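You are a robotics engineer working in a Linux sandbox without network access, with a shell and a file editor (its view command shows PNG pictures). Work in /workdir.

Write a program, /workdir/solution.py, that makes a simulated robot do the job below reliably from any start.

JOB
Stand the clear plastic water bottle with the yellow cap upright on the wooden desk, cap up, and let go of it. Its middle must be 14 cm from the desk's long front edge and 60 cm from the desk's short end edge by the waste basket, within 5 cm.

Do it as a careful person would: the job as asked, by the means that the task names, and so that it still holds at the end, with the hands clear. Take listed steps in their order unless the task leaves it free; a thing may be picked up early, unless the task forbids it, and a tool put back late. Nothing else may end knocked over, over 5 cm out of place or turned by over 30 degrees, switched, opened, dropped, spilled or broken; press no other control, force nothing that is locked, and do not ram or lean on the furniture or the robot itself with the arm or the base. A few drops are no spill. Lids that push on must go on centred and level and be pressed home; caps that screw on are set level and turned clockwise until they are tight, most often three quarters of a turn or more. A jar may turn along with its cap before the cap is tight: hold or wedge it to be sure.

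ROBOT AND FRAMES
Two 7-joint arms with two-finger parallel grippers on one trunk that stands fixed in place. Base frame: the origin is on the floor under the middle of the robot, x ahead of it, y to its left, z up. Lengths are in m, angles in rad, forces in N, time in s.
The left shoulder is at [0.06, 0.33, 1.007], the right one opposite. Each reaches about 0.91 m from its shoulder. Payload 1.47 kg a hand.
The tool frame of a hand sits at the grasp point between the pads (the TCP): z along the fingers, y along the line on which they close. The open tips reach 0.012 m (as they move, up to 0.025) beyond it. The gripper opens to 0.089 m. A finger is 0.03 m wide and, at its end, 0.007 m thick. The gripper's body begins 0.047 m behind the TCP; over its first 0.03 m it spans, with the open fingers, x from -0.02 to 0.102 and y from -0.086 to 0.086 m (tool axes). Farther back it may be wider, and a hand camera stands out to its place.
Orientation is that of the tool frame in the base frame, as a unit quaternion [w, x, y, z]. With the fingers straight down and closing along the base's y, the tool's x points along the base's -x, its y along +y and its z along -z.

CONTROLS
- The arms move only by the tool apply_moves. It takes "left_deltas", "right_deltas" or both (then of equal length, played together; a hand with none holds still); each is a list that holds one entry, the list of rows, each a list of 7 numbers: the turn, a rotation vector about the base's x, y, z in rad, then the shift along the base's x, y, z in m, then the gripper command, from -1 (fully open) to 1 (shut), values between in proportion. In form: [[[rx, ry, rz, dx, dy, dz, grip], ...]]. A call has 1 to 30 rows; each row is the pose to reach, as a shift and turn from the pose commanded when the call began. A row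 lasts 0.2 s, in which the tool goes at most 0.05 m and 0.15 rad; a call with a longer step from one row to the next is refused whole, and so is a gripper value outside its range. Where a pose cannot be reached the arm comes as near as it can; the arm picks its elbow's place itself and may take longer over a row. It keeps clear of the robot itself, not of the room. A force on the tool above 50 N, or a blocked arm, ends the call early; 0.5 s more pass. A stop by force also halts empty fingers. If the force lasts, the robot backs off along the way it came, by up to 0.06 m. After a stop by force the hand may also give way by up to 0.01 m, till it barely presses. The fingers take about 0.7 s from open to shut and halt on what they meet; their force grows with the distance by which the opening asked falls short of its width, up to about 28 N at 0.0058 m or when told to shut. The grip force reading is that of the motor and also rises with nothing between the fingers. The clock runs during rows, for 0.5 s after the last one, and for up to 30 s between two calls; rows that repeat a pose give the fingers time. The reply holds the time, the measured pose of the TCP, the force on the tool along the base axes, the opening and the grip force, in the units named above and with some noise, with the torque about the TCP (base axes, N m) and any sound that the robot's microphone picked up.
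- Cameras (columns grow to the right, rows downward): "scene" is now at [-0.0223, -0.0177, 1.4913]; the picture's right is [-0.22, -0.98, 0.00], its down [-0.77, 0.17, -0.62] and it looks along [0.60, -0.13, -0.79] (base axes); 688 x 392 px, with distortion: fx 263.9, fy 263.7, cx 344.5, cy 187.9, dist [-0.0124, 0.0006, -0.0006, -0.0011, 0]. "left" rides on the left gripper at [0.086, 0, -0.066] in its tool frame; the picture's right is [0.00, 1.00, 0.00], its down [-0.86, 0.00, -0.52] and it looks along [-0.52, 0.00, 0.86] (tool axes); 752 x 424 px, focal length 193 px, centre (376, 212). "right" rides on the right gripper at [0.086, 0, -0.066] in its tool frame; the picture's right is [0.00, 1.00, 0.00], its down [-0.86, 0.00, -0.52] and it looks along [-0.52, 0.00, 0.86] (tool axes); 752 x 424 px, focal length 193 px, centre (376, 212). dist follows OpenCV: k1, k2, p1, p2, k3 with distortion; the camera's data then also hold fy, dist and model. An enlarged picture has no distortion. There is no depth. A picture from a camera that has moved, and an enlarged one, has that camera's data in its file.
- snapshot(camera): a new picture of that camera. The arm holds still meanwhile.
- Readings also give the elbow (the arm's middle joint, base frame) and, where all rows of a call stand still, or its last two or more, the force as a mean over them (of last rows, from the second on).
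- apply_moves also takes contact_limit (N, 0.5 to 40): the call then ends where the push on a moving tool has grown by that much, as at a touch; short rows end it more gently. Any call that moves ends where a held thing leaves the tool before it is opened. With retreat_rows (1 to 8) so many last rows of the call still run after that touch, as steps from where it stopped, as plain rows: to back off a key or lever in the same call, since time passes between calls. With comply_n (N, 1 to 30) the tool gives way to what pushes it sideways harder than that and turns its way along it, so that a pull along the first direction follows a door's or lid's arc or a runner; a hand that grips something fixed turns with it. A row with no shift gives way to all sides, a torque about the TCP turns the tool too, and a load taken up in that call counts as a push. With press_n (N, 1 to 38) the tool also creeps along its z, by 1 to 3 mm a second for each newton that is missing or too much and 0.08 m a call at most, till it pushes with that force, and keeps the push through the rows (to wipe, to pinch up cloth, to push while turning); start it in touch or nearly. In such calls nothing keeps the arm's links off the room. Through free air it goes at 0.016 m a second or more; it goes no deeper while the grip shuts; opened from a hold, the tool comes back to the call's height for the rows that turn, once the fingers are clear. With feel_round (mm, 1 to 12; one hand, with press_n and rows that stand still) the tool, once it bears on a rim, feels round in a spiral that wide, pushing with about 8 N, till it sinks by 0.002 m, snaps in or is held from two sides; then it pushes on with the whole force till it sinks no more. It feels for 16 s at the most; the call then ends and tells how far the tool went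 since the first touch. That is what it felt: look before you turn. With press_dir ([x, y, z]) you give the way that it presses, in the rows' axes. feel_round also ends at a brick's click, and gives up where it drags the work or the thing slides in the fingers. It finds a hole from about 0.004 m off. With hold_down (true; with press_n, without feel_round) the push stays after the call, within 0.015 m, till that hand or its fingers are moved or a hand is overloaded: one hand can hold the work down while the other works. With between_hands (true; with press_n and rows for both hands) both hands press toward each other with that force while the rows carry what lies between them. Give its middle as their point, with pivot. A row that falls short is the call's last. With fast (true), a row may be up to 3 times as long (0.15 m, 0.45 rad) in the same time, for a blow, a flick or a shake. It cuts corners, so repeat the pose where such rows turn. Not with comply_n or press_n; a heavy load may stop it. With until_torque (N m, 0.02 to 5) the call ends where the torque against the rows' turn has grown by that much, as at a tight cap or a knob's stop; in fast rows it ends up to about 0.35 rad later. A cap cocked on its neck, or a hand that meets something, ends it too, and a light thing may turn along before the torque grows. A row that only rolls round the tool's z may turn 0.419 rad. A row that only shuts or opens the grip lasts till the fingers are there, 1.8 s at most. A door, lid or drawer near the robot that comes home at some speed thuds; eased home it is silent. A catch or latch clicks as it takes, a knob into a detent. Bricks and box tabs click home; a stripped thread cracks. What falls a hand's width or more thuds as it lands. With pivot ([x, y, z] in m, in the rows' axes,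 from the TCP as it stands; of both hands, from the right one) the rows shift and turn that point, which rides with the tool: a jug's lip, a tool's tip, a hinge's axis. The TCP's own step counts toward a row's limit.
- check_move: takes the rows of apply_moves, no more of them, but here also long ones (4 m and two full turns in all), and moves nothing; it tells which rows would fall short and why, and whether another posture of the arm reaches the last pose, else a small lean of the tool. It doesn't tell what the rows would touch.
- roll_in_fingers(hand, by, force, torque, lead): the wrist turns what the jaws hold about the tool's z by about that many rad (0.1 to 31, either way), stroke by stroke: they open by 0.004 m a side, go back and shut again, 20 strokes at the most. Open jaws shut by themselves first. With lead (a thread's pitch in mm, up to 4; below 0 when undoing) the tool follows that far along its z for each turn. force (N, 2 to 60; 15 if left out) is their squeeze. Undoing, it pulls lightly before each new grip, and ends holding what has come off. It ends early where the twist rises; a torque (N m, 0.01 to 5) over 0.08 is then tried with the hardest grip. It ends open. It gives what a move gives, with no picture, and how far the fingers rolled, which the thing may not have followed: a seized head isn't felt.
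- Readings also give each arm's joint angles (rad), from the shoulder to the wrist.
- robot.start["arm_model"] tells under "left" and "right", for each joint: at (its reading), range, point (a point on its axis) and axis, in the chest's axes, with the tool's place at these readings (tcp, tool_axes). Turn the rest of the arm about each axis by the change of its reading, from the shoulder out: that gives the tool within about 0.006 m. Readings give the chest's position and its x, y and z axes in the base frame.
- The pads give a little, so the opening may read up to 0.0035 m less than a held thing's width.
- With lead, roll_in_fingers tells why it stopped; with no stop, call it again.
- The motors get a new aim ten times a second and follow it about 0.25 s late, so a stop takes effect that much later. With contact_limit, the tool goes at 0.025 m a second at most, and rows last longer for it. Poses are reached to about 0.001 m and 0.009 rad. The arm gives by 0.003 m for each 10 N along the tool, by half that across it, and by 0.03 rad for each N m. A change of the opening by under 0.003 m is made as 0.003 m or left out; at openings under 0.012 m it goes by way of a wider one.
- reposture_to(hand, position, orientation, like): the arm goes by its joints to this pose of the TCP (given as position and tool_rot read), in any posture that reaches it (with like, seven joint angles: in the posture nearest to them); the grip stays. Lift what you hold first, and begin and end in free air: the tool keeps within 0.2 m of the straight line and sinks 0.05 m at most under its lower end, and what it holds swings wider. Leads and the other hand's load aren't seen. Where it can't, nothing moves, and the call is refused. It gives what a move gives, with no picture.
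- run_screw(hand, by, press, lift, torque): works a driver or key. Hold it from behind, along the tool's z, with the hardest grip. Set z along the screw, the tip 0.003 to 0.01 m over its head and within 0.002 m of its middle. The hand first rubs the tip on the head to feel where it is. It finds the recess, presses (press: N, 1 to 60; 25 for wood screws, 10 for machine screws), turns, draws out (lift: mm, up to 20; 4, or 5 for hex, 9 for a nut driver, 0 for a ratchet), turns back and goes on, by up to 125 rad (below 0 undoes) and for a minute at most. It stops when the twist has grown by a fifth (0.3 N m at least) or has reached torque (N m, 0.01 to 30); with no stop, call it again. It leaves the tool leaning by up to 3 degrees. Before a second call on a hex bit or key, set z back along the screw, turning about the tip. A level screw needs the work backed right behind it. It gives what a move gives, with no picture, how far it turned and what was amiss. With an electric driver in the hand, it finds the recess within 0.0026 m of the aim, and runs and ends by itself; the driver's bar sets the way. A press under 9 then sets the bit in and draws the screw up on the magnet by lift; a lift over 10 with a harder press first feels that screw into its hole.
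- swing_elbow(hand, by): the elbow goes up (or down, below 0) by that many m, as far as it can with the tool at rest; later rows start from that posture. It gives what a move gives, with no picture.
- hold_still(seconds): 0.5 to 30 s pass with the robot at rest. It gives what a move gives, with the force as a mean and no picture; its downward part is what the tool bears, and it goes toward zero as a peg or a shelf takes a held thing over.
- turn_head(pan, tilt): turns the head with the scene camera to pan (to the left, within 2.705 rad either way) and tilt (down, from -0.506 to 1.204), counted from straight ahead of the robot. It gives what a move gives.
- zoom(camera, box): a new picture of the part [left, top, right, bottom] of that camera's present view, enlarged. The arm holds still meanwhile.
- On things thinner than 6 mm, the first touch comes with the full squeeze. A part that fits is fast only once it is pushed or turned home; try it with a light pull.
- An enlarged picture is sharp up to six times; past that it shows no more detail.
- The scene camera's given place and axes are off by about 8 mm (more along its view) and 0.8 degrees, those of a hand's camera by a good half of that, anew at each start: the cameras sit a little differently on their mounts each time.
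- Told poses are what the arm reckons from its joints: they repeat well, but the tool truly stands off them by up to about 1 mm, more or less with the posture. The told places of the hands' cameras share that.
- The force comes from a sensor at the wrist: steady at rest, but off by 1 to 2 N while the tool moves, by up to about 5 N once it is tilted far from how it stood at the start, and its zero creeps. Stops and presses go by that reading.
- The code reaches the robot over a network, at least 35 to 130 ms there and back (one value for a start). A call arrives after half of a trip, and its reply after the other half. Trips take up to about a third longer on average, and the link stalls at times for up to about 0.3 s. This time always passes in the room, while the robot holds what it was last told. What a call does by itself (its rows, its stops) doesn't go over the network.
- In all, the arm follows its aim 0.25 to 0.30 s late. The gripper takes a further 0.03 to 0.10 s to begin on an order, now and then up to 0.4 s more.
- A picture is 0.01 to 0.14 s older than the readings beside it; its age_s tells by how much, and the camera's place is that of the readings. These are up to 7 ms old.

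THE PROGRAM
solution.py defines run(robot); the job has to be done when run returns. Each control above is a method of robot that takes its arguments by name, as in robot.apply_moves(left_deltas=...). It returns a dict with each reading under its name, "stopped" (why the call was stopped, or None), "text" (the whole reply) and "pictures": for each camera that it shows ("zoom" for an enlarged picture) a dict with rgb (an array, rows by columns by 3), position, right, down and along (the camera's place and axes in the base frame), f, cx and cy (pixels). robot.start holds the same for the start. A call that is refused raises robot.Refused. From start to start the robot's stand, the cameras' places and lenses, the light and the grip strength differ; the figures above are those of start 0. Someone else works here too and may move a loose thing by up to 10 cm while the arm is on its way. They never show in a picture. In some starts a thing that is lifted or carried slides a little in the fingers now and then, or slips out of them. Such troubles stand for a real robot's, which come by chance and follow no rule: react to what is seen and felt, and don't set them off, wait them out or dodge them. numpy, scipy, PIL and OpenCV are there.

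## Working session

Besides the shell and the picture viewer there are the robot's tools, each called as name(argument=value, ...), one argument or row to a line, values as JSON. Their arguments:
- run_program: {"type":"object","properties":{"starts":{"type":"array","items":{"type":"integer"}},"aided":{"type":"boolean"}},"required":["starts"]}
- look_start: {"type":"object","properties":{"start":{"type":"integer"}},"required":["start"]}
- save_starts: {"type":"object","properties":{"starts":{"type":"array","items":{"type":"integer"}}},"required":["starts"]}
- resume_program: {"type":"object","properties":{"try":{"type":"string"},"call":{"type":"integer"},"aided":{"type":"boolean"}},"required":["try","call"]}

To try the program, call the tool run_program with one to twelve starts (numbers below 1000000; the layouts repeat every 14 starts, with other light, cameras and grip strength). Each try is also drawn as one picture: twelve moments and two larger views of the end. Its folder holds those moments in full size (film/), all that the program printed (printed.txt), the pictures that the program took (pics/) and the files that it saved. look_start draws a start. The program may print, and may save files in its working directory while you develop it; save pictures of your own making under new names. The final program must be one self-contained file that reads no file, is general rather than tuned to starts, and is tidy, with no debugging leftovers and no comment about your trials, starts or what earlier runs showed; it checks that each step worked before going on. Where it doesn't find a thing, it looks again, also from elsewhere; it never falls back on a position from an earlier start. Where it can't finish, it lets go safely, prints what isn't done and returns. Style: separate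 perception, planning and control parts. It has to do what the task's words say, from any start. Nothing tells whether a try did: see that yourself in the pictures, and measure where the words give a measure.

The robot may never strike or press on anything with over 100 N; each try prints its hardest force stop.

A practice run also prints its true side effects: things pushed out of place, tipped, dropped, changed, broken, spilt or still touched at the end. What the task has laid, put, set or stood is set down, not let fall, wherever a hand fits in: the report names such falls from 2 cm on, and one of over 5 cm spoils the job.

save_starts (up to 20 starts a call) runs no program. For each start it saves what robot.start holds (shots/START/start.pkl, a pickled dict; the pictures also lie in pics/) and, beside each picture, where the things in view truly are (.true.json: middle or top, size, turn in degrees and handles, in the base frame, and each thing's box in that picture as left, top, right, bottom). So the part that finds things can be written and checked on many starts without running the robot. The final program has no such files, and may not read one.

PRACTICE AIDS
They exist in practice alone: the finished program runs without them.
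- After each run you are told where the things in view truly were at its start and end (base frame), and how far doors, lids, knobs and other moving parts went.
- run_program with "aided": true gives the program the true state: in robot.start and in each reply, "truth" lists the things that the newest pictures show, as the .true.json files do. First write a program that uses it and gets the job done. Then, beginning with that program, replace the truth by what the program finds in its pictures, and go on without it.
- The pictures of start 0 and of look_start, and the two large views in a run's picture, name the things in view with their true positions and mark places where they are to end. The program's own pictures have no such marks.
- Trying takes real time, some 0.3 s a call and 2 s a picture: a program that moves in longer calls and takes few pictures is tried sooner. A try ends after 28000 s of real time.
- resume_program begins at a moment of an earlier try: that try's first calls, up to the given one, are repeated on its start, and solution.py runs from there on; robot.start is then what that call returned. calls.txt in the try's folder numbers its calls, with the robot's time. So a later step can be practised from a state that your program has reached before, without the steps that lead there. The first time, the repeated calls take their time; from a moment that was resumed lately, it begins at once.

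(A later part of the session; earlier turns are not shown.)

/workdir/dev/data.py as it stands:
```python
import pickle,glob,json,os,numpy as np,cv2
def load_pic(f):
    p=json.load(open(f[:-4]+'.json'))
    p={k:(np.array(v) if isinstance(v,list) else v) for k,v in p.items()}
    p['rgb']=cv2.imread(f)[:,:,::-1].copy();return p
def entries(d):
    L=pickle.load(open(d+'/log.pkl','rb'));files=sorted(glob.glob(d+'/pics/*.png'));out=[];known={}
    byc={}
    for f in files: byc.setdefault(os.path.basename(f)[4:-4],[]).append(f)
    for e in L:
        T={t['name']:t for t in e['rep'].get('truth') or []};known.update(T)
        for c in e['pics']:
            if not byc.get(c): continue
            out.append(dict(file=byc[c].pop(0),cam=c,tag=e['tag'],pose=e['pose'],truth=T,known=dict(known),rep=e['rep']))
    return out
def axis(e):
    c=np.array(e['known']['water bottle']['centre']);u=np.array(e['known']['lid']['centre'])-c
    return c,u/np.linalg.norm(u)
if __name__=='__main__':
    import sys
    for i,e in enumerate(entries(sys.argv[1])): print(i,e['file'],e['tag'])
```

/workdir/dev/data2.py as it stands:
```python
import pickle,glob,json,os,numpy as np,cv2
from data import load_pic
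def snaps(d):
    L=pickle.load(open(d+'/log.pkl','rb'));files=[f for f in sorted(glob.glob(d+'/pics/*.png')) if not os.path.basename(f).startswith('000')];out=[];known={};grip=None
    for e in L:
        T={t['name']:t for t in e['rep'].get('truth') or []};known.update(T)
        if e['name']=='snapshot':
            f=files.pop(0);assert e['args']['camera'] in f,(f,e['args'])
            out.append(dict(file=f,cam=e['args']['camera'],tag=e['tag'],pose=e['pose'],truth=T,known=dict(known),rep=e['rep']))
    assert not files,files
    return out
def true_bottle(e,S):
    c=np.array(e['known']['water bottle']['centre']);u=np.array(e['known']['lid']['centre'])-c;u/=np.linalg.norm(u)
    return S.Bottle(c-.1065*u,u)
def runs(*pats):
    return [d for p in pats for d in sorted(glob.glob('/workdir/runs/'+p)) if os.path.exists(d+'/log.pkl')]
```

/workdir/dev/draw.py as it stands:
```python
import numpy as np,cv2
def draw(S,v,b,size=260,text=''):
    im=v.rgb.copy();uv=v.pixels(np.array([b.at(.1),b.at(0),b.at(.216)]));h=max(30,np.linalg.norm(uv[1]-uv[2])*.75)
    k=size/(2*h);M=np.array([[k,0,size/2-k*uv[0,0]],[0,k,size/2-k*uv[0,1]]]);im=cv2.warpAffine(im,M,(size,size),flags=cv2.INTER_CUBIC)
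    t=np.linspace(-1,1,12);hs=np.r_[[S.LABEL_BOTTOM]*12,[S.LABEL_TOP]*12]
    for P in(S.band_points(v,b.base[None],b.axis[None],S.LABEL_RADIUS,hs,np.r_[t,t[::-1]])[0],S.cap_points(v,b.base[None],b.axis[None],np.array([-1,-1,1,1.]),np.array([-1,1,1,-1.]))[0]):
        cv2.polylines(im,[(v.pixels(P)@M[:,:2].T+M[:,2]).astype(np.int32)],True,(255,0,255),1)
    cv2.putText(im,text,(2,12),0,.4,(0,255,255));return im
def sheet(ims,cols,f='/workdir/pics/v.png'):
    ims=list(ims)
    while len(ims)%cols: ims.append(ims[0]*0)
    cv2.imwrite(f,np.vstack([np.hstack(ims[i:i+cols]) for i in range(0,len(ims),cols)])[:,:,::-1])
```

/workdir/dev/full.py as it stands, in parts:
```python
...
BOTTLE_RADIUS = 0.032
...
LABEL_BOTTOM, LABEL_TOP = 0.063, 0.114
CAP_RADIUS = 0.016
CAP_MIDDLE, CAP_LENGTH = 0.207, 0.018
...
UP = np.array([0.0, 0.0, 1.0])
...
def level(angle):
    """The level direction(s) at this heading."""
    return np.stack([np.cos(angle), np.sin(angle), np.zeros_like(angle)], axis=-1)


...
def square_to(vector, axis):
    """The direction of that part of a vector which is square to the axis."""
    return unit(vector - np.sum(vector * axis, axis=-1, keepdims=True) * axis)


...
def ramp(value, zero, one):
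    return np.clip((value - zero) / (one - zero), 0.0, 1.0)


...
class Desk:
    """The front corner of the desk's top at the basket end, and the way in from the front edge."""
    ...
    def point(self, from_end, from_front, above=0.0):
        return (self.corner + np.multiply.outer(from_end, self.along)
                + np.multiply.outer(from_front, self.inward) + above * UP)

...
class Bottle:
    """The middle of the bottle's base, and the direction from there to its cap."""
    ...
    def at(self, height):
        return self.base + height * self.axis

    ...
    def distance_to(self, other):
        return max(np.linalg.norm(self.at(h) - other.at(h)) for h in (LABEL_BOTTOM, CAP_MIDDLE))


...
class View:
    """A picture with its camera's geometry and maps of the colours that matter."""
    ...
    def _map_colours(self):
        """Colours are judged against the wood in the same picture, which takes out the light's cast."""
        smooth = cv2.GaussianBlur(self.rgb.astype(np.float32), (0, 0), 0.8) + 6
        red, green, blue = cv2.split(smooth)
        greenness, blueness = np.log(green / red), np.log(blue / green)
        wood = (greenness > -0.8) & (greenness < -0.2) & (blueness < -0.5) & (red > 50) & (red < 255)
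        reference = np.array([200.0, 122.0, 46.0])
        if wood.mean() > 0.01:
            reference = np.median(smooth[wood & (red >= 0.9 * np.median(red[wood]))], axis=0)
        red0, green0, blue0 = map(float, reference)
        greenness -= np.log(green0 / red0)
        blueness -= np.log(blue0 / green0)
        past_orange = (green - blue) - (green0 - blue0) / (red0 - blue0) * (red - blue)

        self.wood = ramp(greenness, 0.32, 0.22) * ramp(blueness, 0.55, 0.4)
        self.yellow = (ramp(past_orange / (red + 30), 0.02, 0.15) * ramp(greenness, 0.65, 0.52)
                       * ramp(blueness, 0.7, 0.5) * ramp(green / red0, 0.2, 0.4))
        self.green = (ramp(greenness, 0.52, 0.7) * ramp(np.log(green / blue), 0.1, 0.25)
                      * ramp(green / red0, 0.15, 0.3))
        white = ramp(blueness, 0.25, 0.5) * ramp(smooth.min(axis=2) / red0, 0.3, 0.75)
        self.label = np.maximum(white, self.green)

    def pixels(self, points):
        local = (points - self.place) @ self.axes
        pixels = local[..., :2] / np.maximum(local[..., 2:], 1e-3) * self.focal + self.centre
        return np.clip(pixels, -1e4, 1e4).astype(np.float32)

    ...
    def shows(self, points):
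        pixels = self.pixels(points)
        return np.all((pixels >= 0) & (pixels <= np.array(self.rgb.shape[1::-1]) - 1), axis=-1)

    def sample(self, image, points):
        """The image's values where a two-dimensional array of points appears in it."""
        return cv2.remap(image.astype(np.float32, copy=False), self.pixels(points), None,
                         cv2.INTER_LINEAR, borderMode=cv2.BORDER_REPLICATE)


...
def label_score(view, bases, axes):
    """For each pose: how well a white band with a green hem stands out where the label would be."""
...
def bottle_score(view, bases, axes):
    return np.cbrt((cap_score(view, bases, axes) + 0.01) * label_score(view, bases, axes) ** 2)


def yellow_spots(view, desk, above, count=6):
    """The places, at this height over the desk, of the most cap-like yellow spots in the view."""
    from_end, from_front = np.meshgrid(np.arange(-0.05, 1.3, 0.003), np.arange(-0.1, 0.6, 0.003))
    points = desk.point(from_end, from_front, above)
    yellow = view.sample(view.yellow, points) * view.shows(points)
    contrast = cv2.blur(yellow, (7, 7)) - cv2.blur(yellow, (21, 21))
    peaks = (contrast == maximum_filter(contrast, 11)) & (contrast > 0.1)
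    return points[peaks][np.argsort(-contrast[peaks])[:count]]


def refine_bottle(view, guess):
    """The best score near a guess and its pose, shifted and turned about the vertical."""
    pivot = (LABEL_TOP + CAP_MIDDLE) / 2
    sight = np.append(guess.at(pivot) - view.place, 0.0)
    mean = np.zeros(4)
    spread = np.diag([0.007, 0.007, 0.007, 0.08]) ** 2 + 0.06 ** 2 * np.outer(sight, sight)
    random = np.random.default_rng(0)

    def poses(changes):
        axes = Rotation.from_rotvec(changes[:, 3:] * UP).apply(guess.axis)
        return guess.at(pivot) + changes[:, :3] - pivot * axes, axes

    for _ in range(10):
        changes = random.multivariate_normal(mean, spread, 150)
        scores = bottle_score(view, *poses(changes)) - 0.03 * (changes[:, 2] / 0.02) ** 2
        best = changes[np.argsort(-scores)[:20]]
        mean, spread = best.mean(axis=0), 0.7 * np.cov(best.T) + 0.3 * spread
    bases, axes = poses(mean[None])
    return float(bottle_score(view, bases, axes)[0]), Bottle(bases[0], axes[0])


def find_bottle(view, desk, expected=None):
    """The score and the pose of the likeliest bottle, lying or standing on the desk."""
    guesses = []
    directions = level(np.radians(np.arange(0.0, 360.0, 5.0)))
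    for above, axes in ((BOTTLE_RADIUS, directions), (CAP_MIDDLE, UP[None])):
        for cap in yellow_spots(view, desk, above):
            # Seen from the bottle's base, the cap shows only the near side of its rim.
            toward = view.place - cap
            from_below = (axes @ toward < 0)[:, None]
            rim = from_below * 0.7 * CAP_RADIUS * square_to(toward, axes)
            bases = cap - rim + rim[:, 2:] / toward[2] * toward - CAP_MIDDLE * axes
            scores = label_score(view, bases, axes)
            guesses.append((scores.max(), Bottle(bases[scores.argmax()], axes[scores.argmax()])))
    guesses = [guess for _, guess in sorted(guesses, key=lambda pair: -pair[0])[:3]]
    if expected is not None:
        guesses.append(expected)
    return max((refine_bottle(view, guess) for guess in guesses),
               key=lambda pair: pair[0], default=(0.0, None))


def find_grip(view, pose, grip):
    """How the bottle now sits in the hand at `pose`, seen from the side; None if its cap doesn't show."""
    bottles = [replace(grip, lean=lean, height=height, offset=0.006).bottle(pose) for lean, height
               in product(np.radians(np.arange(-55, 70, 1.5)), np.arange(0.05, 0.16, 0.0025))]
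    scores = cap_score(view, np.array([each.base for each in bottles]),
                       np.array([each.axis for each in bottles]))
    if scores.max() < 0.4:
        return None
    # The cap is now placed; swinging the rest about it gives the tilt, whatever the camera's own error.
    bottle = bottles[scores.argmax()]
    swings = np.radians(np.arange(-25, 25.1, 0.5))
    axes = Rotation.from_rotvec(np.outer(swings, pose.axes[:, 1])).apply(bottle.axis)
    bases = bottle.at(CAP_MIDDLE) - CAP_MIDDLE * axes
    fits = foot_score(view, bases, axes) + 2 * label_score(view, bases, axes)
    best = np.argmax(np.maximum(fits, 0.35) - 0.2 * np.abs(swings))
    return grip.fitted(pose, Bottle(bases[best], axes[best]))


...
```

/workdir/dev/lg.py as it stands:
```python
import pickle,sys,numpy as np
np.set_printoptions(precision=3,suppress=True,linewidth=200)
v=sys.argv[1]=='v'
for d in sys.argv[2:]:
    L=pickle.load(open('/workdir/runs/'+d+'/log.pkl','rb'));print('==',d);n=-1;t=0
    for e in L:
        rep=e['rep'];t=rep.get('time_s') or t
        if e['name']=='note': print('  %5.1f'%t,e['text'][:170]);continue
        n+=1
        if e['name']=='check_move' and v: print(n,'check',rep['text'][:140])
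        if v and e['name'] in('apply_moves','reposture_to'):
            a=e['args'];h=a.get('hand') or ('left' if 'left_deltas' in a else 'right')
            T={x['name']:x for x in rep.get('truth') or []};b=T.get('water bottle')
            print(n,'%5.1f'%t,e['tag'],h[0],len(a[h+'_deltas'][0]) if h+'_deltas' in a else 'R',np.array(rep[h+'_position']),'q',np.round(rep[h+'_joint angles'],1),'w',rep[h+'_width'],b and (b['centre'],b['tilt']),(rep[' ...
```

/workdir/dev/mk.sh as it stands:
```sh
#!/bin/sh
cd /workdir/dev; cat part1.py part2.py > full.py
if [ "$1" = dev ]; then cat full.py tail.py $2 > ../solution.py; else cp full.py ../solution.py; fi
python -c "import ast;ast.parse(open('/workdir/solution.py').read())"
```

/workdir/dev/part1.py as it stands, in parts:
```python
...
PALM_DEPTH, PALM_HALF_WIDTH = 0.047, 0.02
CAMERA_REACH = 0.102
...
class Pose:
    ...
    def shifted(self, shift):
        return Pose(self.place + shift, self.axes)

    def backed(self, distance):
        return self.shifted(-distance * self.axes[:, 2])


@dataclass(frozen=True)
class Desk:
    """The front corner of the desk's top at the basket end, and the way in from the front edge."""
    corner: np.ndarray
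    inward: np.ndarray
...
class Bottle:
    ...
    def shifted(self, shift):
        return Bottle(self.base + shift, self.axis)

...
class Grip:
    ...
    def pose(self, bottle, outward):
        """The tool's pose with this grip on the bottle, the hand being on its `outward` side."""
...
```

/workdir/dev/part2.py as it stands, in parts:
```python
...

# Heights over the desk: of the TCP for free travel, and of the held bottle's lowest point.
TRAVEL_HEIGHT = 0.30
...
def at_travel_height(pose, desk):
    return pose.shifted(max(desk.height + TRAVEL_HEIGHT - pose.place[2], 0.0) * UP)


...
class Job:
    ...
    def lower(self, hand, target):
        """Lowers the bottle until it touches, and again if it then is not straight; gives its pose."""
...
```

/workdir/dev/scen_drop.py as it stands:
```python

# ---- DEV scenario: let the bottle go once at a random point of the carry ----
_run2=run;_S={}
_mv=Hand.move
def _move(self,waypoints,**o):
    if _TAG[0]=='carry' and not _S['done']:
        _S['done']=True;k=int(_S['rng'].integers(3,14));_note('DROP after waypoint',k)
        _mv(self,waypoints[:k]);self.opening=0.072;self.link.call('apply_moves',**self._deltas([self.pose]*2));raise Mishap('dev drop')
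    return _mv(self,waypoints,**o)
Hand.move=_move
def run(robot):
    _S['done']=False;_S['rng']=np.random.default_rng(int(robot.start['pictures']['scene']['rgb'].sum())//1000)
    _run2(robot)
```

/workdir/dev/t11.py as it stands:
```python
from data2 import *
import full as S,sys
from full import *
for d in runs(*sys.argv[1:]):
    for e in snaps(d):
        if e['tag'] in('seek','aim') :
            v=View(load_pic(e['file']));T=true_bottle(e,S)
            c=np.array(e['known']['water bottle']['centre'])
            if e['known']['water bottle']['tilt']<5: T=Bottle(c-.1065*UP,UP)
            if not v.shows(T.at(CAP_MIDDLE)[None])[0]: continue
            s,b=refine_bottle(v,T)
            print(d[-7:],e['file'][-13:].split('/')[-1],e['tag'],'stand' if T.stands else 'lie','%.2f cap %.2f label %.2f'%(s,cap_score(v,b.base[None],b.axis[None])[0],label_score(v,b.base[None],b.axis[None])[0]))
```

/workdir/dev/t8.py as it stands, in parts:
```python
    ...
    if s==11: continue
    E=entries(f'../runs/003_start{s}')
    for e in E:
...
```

View /workdir/pics/v.png

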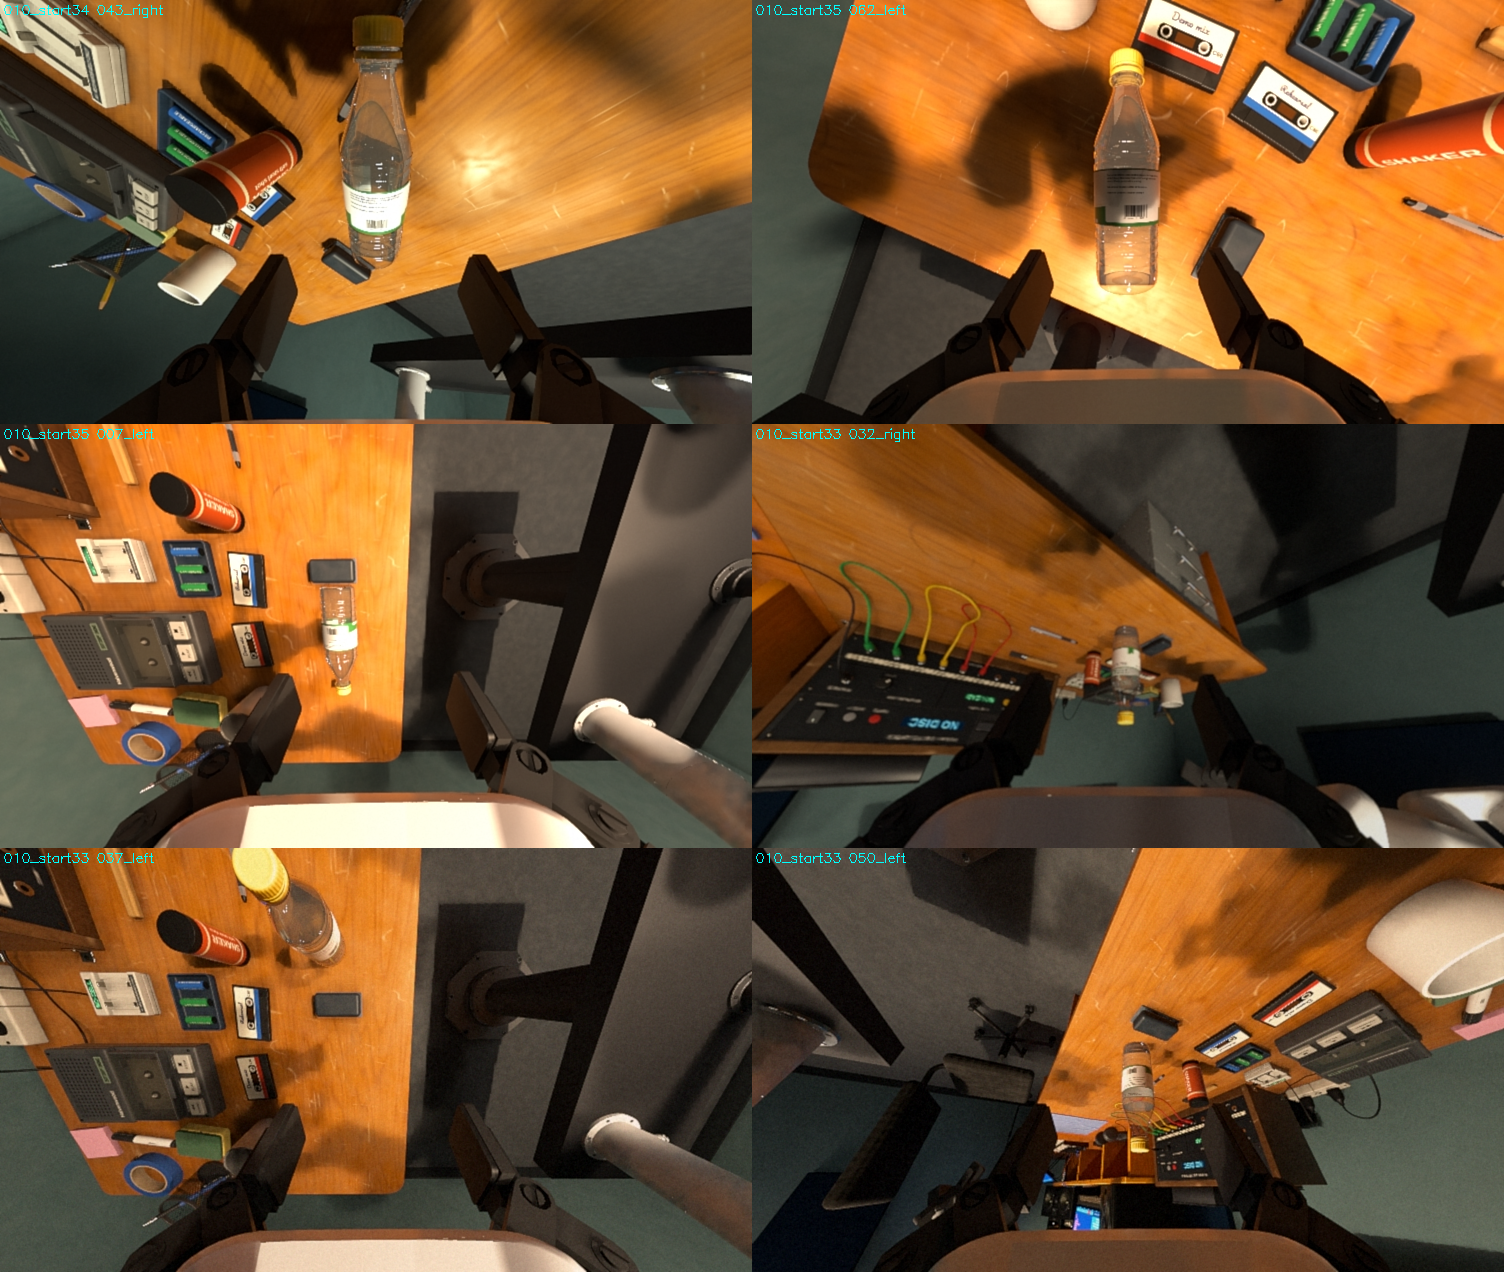

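```bash
cd /workdir/dev; python t11.py '008*' '009*' '010*' | grep "007_left\|006_left" | awk '{printf "%s:%s/%s/%s ", $1,$5,$7,$9}'; echo; cat > t12.py <<'EOF'
from data2 import *
import full as S,sys
from full import *
from draw import *
ims=[]
for d,n in (('010_start35','007_left'),('010_start35','037_left'),('010_start34','043_right'),('010_start33','007_left')):
    e=[e for e in snaps('../runs/'+d) if n in e['file']][0]
    v=View(load_pic(e['file']));T=true_bottle(e,S);s,b=refine_bottle(v,T);rgb=v.rgb
    px=v.pixels(b.at(CAP_MIDDLE)[None])[0].astype(int);print(d,n,s,rgb[px[1],px[0]],rgb[px[1],px[0]+int(0.03*193/np.linalg.norm(b.at(.2)-v.place))],np.median(rgb[v.wood>.9],axis=0))
    ims.append(draw(S,v,b,size=300))
    for m in (v.yellow,v.label):
        v.rgb=np.repeat((m*255).astype(np.uint8)[...,None],3,2);ims.append(draw(S,v,b,size=300))
sheet(ims,3)
EOF
python t12.py
```

```text
start20:0.74/0.69/0.76 start21:0.72/0.61/0.78 start22:0.70/0.59/0.75 start23:0.78/0.75/0.78 start25:0.74/0.71/0.75 start26:0.74/0.68/0.77 start28:0.75/0.71/0.76 start29:0.77/0.72/0.79 start30:0.74/0.70/0.76 start31:0.77/0.75/0.77 start21:0.72/0.61/0.78 start22:0.71/0.60/0.77 start33:0.78/0.73/0.80 start34:0.76/0.72/0.78 start36:0.81/0.79/0.81 start37:0.79/0.77/0.80 
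010_start35 007_left 0.5543636035901991 [247 212 133] [255 166  63] [235. 125.  37.]
010_start35 037_left 0.660817520880712 [204 158  82] [242 144  57] [201. 107.  30.]
010_start34 043_right 0.4237882397999434 [83 59 14] [43 23  3] [180. 108.  38.]
010_start33 007_left 0.7754799779382314 [126  93  48] [205 121  45] [177.  95.  27.]
```

View /workdir/pics/v.png

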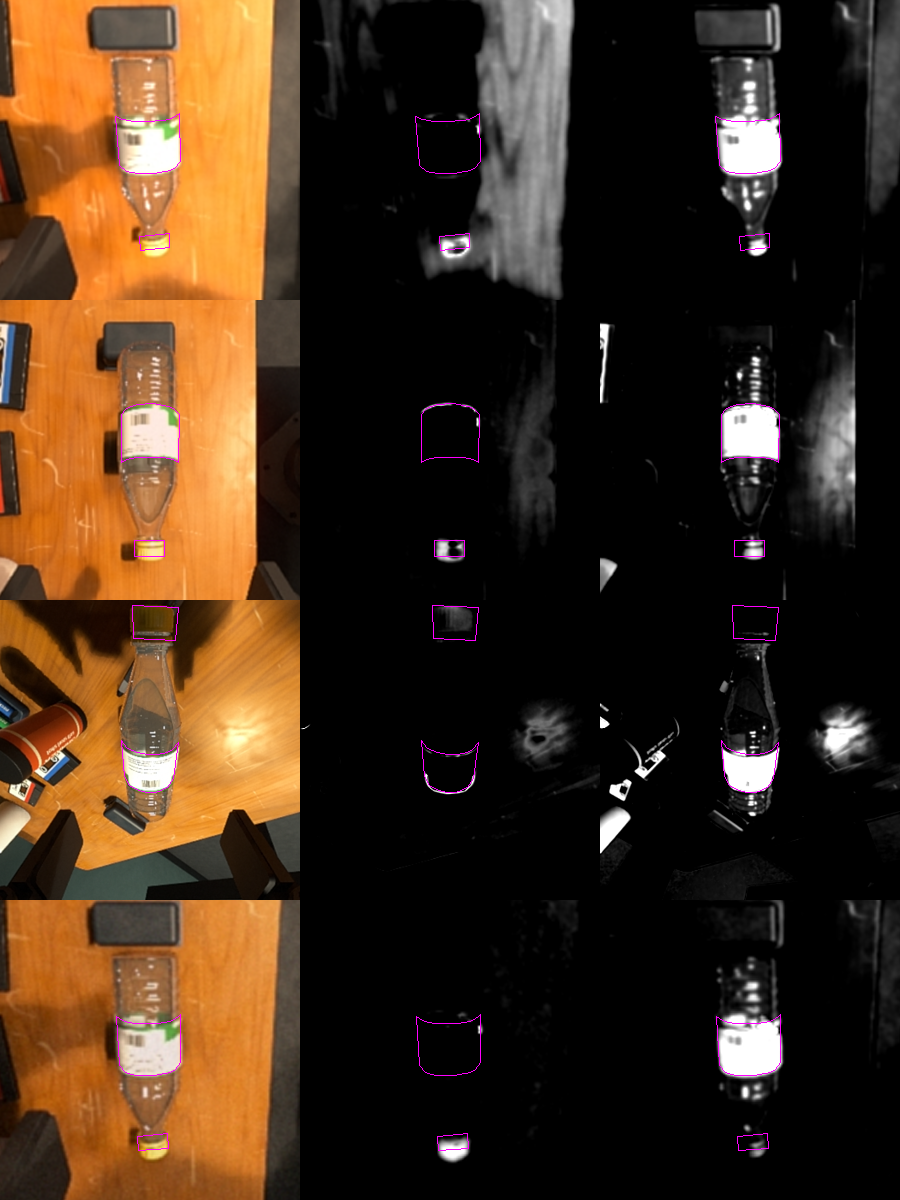

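```bash
cd /workdir/dev; cp full.py full_old.py; python - <<'EOF'
def rep(s,a,b):
    assert s.count(a)==1,(s.count(a),a);return s.replace(a,b)
s=open('part1.py').read()
s=rep(s,'''        past_orange = (green - blue) - (green0 - blue0) / (red0 - blue0) * (red - blue)
''','''        past_orange = ((green - blue) - (green0 - blue0) / (red0 - blue0) * (red - blue)) / (red + 30)
        past_orange -= 0.08 * ramp(red, 250, 260)  # wood, too, looks yellow where its red is clipped
''')
s=rep(s,'ramp(past_orange / (red + 30), 0.02, 0.15)','ramp(past_orange, 0.02, 0.15)')
a=s.index('def yellow_spots');b=s.index('def refine_bottle')
s=s[:a]+'''def desk_grid(desk, above):
    """Closely spaced points at this height over the part of the desk that is searched."""
    return desk.point(*np.meshgrid(np.arange(-0.05, 1.3, 0.003), np.arange(-0.1, 0.6, 0.003)), above)


def lying_guesses(view, desk):
    """The likeliest poses of a lying bottle: its cap on a yellow spot, and a label somewhere round it."""
    points = desk_grid(desk, BOTTLE_RADIUS)
    yellow = view.sample(view.yellow, points) * view.shows(points)
    contrast = cv2.blur(yellow, (7, 7)) - cv2.blur(yellow, (21, 21))
    peaks = (contrast == maximum_filter(contrast, 11)) & (contrast > 0.1)
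    axes = level(np.radians(np.arange(0.0, 360.0, 5.0)))
    guesses = []
    for cap in points[peaks][np.argsort(-contrast[peaks])[:15]]:
        # Seen from the bottle's base, the cap shows only the near side of its rim.
        toward = view.place - cap
        rim = (axes @ toward < 0)[:, None] * 0.7 * CAP_RADIUS * square_to(toward, axes)
        bases = cap - rim + rim[:, 2:] / toward[2] * toward - CAP_MIDDLE * axes
        scores = label_score(view, bases, axes)
        guesses.append((scores.max(), Bottle(bases[scores.argmax()], axes[scores.argmax()])))
    return [guess for _, guess in sorted(guesses, key=lambda pair: -pair[0])[:4]]


def standing_guess(view, desk):
    """The likeliest pose of a standing bottle: yellow at the cap's height over white at the label's."""
    bases = desk_grid(desk, 0.0)
    caps, labels = bases + CAP_MIDDLE * UP, bases + (LABEL_BOTTOM + LABEL_TOP) / 2 * UP
    hints = view.sample(view.yellow, caps) * view.sample(view.label, labels) * view.shows(caps)
    bases = bases.reshape(-1, 3)[np.argsort(-hints.ravel())[:600]]
    return Bottle(bases[bottle_score(view, bases, UP[None]).argmax()], UP)


'''+s[b:]
a=s.index('def find_bottle');b=s.index('def find_grip')
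s=s[:a]+'''def find_bottle(view, desk, expected=None):
    """The score and the pose of the likeliest bottle on the desk.

    Where it is expected, fainter signs will do: the hand's shadow may lie on its cap or its label.
    """
    found = [refine_bottle(view, guess) for guess in lying_guesses(view, desk) + [standing_guess(view, desk)]]
    if expected is not None:
        found.append(refine_bottle(view, expected))
        found = [(score * (2.0 if bottle.distance_to(expected) < 0.02 else 1.0), bottle)
                 for score, bottle in found]
    return max(found, key=lambda pair: pair[0])


'''+s[b:]
open('part1.py','w').write(s)
EOF
./mk.sh dev; cat > t13.py <<'EOF'
from data2 import *
import full as S,full_old as O,sys,time
from full import *
from multiprocessing import Pool
def one(e):
    k=e['known'];top=np.array(k['side desk front']['top'])
    if 'lid' not in k: return None
    T=true_bottle(e,S);c=np.array(k['water bottle']['centre'])
    if k['water bottle']['tilt']<5: T=Bottle(c-.1065*UP,UP)
    pic=load_pic(e['file']);v=View(pic);D=Desk(top+[-.14,.58,0],np.array([1.,0,0]))
    vis='water bottle' in e['truth'] and 'lid' in e['truth'] and v.shows(T.at(CAP_MIDDLE)[None])[0]
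    t=time.time();F=[refine_bottle(v,g) for g in lying_guesses(v,D)+[standing_guess(v,D)]];t=time.time()-t
    good=max([s for s,b in F if b.distance_to(T)<.035],default=0);bad=max([s for s,b in F if b.distance_to(T)>=.035],default=0)
    st,_=refine_bottle(v,T)
    so,bo=O.find_bottle(O.View(pic),O.Desk(D.corner,D.inward));so=so if bo is not None and T.distance_to(bo)<.035 else -so
    ab=0
    for G in(Bottle(D.point(.6,.14),UP),Bottle(D.point(.45,.131,.032),np.array([0,1.,0])),Bottle(D.point(.52,.16,.032),np.array([.6,.8,0]))):
        if G.distance_to(T)>.06:
            s,b=refine_bottle(v,G)
            if b.distance_to(G)<.02: ab=max(ab,s)
    return e['file'][14:],e['tag'],vis,T.stands,st,good,bad,so,ab,t
E=[e for d in runs(*sys.argv[1:]) for e in snaps(d) if e['tag'] in('seek','aim')]
cv2.setNumThreads(1)
R=[r for r in Pool(os.cpu_count()).map(one,E) if r];pickle.dump(R,open('/tmp/t13.pkl','wb'))
print(len(R),'time',np.mean([r[-1] for r in R]))
print('false',np.sort([r[6] for r in R])[::-1][:12].round(2),[r[0] for r in sorted(R,key=lambda r:-r[6])[:4]])
print('absent',np.sort([r[8] for r in R])[::-1][:12].round(2),[r[0] for r in sorted(R,key=lambda r:-r[8])[:4]])
print('missed')
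for r in R:
    if r[4]>.45 and r[5]<r[4]-.08 or r[7]>max(r[5]+.05,.45): print(r[0],r[1],r[2],r[3],np.round(r[4:8],2))
print('improved',sum(r[5]>max(r[7]+.05,.47) for r in R))
EOF
nproc; OMP_NUM_THREADS=1 python t13.py '007*' '008*' '009*' '010*'
```

```text
2
278 time 1.0265309904976714
false [0.54 0.53 0.45 0.43 0.42 0.42 0.42 0.41 0.41 0.41 0.4  0.4 ] ['010_start35/pics/094_right.png', '008_start22/pics/042_right.png', '008_start20/pics/035_left.png', '008_start24/pics/038_left.png']
absent [0.06 0.05 0.05 0.05 0.05 0.05 0.04 0.04 0.   0.   0.   0.  ] ['010_start36/pics/034_right.png', '010_start35/pics/062_left.png', '010_start35/pics/072_left.png', '010_start35/pics/134_left.png']
missed
008_start21/pics/007_left.png seek True False [0.65 0.65 0.22 0.72]
008_start22/pics/007_left.png seek True False [0.65 0.65 0.23 0.7 ]
008_start22/pics/013_left.png aim True False [0.69 0.69 0.15 0.76]
008_start22/pics/045_right.png aim True True [0.72 0.72 0.42 0.78]
008_start24/pics/009_left.png seek True False [0.63 0.63 0.27 0.7 ]
008_start24/pics/015_left.png aim True False [0.67 0.67 0.1  0.73]
008_start26/pics/007_left.png seek True False [0.67 0.67 0.22 0.74]
008_start26/pics/013_left.png aim True False [0.69 0.69 0.15 0.76]
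009_start21/pics/007_left.png seek True False [0.65 0.65 0.22 0.72]
009_start22/pics/013_left.png aim True False [0.71 0.71 0.15 0.77]
010_start34/pics/094_right.png seek True False [0.74 0.75 0.35 0.81]
010_start35/pics/037_left.png aim True False [0.6  0.6  0.15 0.66]
010_start35/pics/094_right.png seek True False [ 0.54  0.    0.54 -0.54]
010_start35/pics/096_left.png seek True False [0.8  0.8  0.18 0.88]
improved 30
```

```bash
cd /workdir/dev; cat > t14.py <<'EOF'
from data2 import *
import sys,types
src=open('full.py').read()
E=[e for d in runs('008*','010*') for e in snaps(d) if e['tag'] in('seek','aim') and 'lid' in e['truth'] and 'water bottle' in e['truth']]
import full as S0
res=[]
for pen in (0,.03,.05,.08):
    S=types.ModuleType('m');sys.modules['m']=S;exec(src.replace('past_orange -= 0.08','past_orange -= %f'%pen),S.__dict__)
    r=[]
    for e in E:
        pic=load_pic(e['file'])
        if (pic['rgb'][...,0]>=250).mean()<0.004: r.append(np.nan);continue
        T=true_bottle(e,S);v=S.View(pic)
        r.append(S.refine_bottle(v,T)[0])
    res.append(r)
res=np.array(res).T
ok=np.abs(res[:,0]-res[:,3])>0.04
for e,r in zip(np.array(E)[ok],res[ok]): print(e['file'][14:].replace('/pics',''),r.round(2))
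EOF
python t14.py
```

```text
008_start21/007_left.png [0.72 0.7  0.68 0.65]
008_start22/013_left.png [0.76 0.75 0.73 0.69]
008_start22/042_right.png [0.79 0.79 0.78 0.75]
008_start22/045_right.png [0.78 0.76 0.74 0.72]
008_start24/009_left.png [0.7  0.68 0.66 0.63]
008_start24/015_left.png [0.73 0.71 0.7  0.67]
008_start26/007_left.png [0.74 0.73 0.71 0.67]
008_start26/013_left.png [0.75 0.74 0.73 0.69]
008_start31/013_left.png [0.85 0.85 0.83 0.81]
010_start35/014_right.png [0.52 0.51 0.5  0.48]
010_start35/037_left.png [0.66 0.64 0.62 0.6 ]
010_start35/096_left.png [0.87 0.86 0.84 0.8 ]
```

```bash
cd /workdir/dev; python - <<'EOF'
def rep(s,a,b):
    assert s.count(a)==1,(s.count(a),a);return s.replace(a,b)
s=open('part1.py').read()
s=rep(s,'''        past_orange -= 0.08 * ramp(red, 250, 260)  # wood, too, looks yellow where its red is clipped
''','')
s=rep(s,'score * (2.0 if','score * (4.0 if')
s=rep(s,'''        return self.shifted(-distance * self.axes[:, 2])
''','''        return self.shifted(-distance * self.axes[:, 2])

    @property
    def bottom(self):
        """The height of the TCP or of the hand's camera, whichever is lower."""
        return self.place[2] + min(self.axes[2] @ [CAMERA_REACH, 0.0, -PALM_DEPTH], 0.0)
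''')
open('part1.py','w').write(s)
s=open('part2.py').read()
s=rep(s,'max(desk.height + TRAVEL_HEIGHT - pose.place[2], 0.0)','max(desk.height + TRAVEL_HEIGHT - pose.bottom, 0.0)')
s=rep(s,'of the TCP for free travel, and of the held bottle\'s lowest point','of a hand in free travel, and of the held bottle\'s lowest point')
open('part2.py','w').write(s)
EOF
./mk.sh dev scen_drop.py; OMP_NUM_THREADS=1 python t13.py '008_start22' '010*';  for s in 32 37; do python lg.py v 010_start$s | cut -c1-150 | sed -n '/DROP/,$p' | grep -v " aim [lr] \| take [lr] "; done
```

```text
150 time 1.1671766328811646
false [0.54 0.53 0.42 0.42 0.42 0.42 0.41 0.4  0.39 0.39 0.38 0.38] ['010_start35/pics/094_right.png', '008_start22/pics/042_right.png', '010_start34/pics/062_right.png', '010_start35/pics/010_left.png']
absent [0.06 0.05 0.05 0.05 0.05 0.05 0.04 0.04 0.   0.   0.   0.  ] ['010_start36/pics/034_right.png', '010_start35/pics/062_left.png', '010_start35/pics/072_left.png', '010_start35/pics/134_left.png']
missed
010_start35/pics/094_right.png seek True False [ 0.54  0.    0.54 -0.54]
010_start35/pics/136_left.png seek True False [ 0.54  0.    0.31 -0.17]
improved 9
   29.4 DROP after waypoint 12
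21  33.7 carry l 18 [0.685 0.101 0.918] q [ 0.3  0.5  0.1  1.7 -0.4  0.6 -2.4] w 0.0588 ([0.687, 0.102, 0.922], 37) 
22  38.3 carry l 16 [ 0.702 -0.102  0.918] q [-0.3  1.2  1.1  1.5 -1.3  0.1 -2.9] w 0.0588 ([0.701, -0.1, 0.918], 3) 
23  39.7 carry l 2 [ 0.702 -0.102  0.917] q [-0.3  1.2  1.1  1.5 -1.3  0.1 -2.9] w 0.0725 ([0.654, -0.248, 0.781], 90) 
   39.7 carry MISHAP dev drop
24  41.1 let_go l 3 [ 0.702 -0.102  0.918] q [-0.3  1.2  1.1  1.5 -1.3  0.1 -2.9] w 0.0888 ([0.639, -0.25, 0.781], 90) 
25  44.5 let_go l 10 [ 0.644 -0.015  1.044] q [-0.7  1.   1.4  1.9 -1.2  0.2 -3. ] w 0.0888 ([0.639, -0.25, 0.781], 90) 
   44.5   find 0.73 ([-8, -18, -5], 1)
   44.5   find 0.79 ([-2, -4, 2], 1)
   44.5 seek [ 0.637 -0.255  0.783] [ 0.069 -0.998  0.   ] err ([-2, -4, 2], 1)
28  49.5 pick l R [0.627 0.302 1.044] q [-0.   0.3 -0.   1.4  0.3  1.4 -1.6] w 0.0888 ([0.639, -0.25, 0.781], 90) 
29  54.7 pick r R [ 0.644 -0.35   1.044] q [-0.3  0.5  0.1  1.2  0.5  1.6 -1.9] w 0.0888 ([0.639, -0.25, 0.781], 90) 
30 check every row is in reach
   55.9   find 0.82 ([-5, 5, 6], 1)
   58.2   find 0.67 ([-4, 6, 6], 1)
   58.2 aim [ 0.635 -0.246  0.787] [ 0.084 -0.996  0.   ] err ([-4, 6, 6], 1)
   67.0   hem 0.77
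   68.8 set_desk_height corner err [ 5.218  0.759 -5.297] 1.0
   68.8 take right 30 1 [0. 0. 1.] err ([0, 6, -1], 1)
40 check every row is in reach
41  74.5 carry r 25 [ 0.649 -0.219  0.929] q [ 0.3  0.2 -0.1  2.1 -1.5  0.3 -1.4] w 0.0588 ([0.653, -0.222, 0.937], 12) 
42  76.3 carry r 6 [ 0.703 -0.146  0.918] q [ 0.3  0.4 -0.   1.9 -2.1  0.4 -0.8] w 0.0588 ([0.706, -0.148, 0.926], 0) 
   76.3 carry [ 0.706 -0.147  0.853] [0. 0. 1.] err ([0, 1, -75], 1)
43  81.4 watch l R [0.579 0.08  0.994] q [ 0.4  0.1 -0.   2.   0.4  0.8  2.2] w 0.0888 ([0.706, -0.148, 0.926], 0) 
   81.4   grip lean 31.5 s 0.098 off -0.006
   81.4 watch [ 0.696 -0.146  0.928] [-0.029  0.01   1.   ] err ([-10, 2, 1], 2)
45  82.8 lower r 2 [ 0.713 -0.147  0.882] q [ 0.4  0.5 -0.1  1.8 -2.1  0.3 -0.8] w 0.0588 ([0.716, -0.149, 0.891], 1) 
46  85.5 lower r 21 [ 0.712 -0.148  0.849] q [ 0.3  0.6 -0.   1.8 -2.2  0.4 -0.7] w 0.0588 ([0.715, -0.15, 0.857], 1) row 11 (right hand): the force o
   85.5   grip lean 32.0 s 0.098 off -0.008
   85.5 watch [ 0.703 -0.147  0.859] [-0.008 -0.005  1.   ] err ([-12, 3, 1], 1)
   85.5 lower [ 0.703 -0.147  0.859] [-0.008 -0.005  1.   ] err ([-12, 3, 1], 1)
48  87.6 let_go r 3 [ 0.712 -0.147  0.849] q [ 0.3  0.6 -0.   1.8 -2.2  0.4 -0.7] w 0.0888 ([0.714, -0.149, 0.856], 0) 
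49  90.8 let_go r 13 [ 0.61  -0.141  1.045] q [ 0.4 -0.1 -0.1  2.2 -1.5  0.4 -1.4] w 0.0888 ([0.714, -0.149, 0.856], 0) 
   90.8   find 0.34 ([377, -435, -70], 90)
   90.8   find 0.41 ([499, -454, -81], 90)
52  98.2 seek l R [0.628 0.302 1.045] q [-0.1  0.3  0.   1.4  0.2  1.4 -1.6] w 0.0888 ([0.714, -0.149, 0.856], 0) 
53 102.8 seek r R [ 0.515 -0.325  0.995] q [ 0.1 -0.3 -0.2  2.3  0.4  0.8  2. ] w 0.0888 ([0.714, -0.149, 0.856], 0) 
  102.8   find 0.66 ([1, 5, -2], 1)
  102.8 seek [ 0.715 -0.144  0.855] [-0.006 -0.008  1.   ] err ([1, 5, -2], 1)
   28.8 DROP after waypoint 4
20  32.7 carry l 15 [0.623 0.097 0.901] q [ 0.3  0.5  0.1  1.5 -0.1  1.1 -2.1] w 0.0589 ([0.629, 0.101, 0.901], 58) 
21  33.9 carry l 2 [0.624 0.097 0.9  ] q [ 0.3  0.5  0.1  1.5 -0.1  1.1 -2.1] w 0.0717 ([0.666, 0.126, 0.781], 90) 
   33.9 carry MISHAP dev drop
22  35.3 let_go l 3 [0.624 0.097 0.9  ] q [ 0.3  0.5  0.1  1.5 -0.1  1.1 -2.1] w 0.0883 ([0.666, 0.126, 0.781], 90) 
23  37.5 let_go l 8 [0.62  0.094 1.047] q [ 0.3  0.5  0.1  1.2 -0.1  1.5 -2.1] w 0.0883 ([0.666, 0.126, 0.781], 90) 
   37.5   find 0.73 ([-4, 3, -6], 1)
   37.5   find 0.29 ([543, -701, -12], 81)
   37.5 seek [0.663 0.13  0.775] [0.773 0.634 0.   ] err ([-4, 3, -6], 1)
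26  41.2 pick l R [0.69  0.206 1.048] q [-0.1  0.9  0.5  0.5 -0.   1.8 -2.3] w 0.0883 ([0.666, 0.126, 0.781], 90) 
27 check every row is in reach
   42.6   find 0.91 ([-4, -1, -7], 1)
   44.8   find 0.91 ([-4, 0, -5], 1)
   44.8 aim [0.663 0.127 0.777] [0.776 0.63  0.   ] err ([-4, 0, -5], 1)
   53.2   hem 0.63
   54.9 set_desk_height corner err [-5.    -3.    -2.497] 0.0
   54.9 take left 20 1 [-0.254  0.084  1.   ] err ([-3, -1, 5], 0)
37 check every row is in reach
38  60.6 carry l 24 [0.657 0.08  0.941] q [-0.6  0.7  0.9  2.1 -1.  -0.2 -2.9] w 0.0608 ([0.662, 0.075, 0.941], 16) 
39  64.2 carry l 11 [ 0.635 -0.15   0.925] q [ 0.3  0.9  0.3  1.6 -0.9 -0.6 -2.7] w 0.0608 ([0.638, -0.156, 0.927], 0) 
   64.2 carry [ 0.635 -0.153  0.856] [0. 0. 1.] err ([-3, 3, -73], 1)
   64.2   grip lean 20.0 s 0.105 off 0.001
   64.2 watch [ 0.635 -0.151  0.928] [0.003 0.001 1.   ] err ([-3, 5, 0], 0)
41  65.8 lower l 2 [ 0.634 -0.152  0.893] q [ 0.3  0.9  0.2  1.6 -0.9 -0.6 -2.8] w 0.0608 ([0.638, -0.158, 0.895], 0) 
42  68.8 lower l 21 [ 0.635 -0.152  0.855] q [ 0.4  1.   0.1  1.5 -0.8 -0.7 -2.8] w 0.0608 ([0.638, -0.158, 0.857], 0) row 12 (left hand): the force o
   68.8   grip lean 19.5 s 0.102 off -0.000
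   68.8 watch [ 0.634 -0.152  0.86 ] [ 0.003 -0.007  1.   ] err ([-4, 6, 2], 0)
   68.8 lower [ 0.634 -0.152  0.86 ] [ 0.003 -0.007  1.   ] err ([-4, 6, 2], 0)
44  71.8 let_go l 3 [ 0.634 -0.154  0.855] q [ 0.4  1.   0.1  1.5 -0.8 -0.7 -2.8] w 0.089 ([0.638, -0.158, 0.856], 0) 
45  75.3 let_go l 14 [ 0.578 -0.055  1.048] q [ 0.3  0.4  0.   1.9 -1.2 -0.7 -2.3] w 0.089 ([0.638, -0.158, 0.856], 0) 
   75.3   find 0.37 ([489, -530, -72], 90)
   75.3   find 0.73 ([9, 18, 0], 0)
   75.3 seek [ 0.647 -0.14   0.858] [ 0.002 -0.007  1.   ] err ([9, 18, 0], 0)
```

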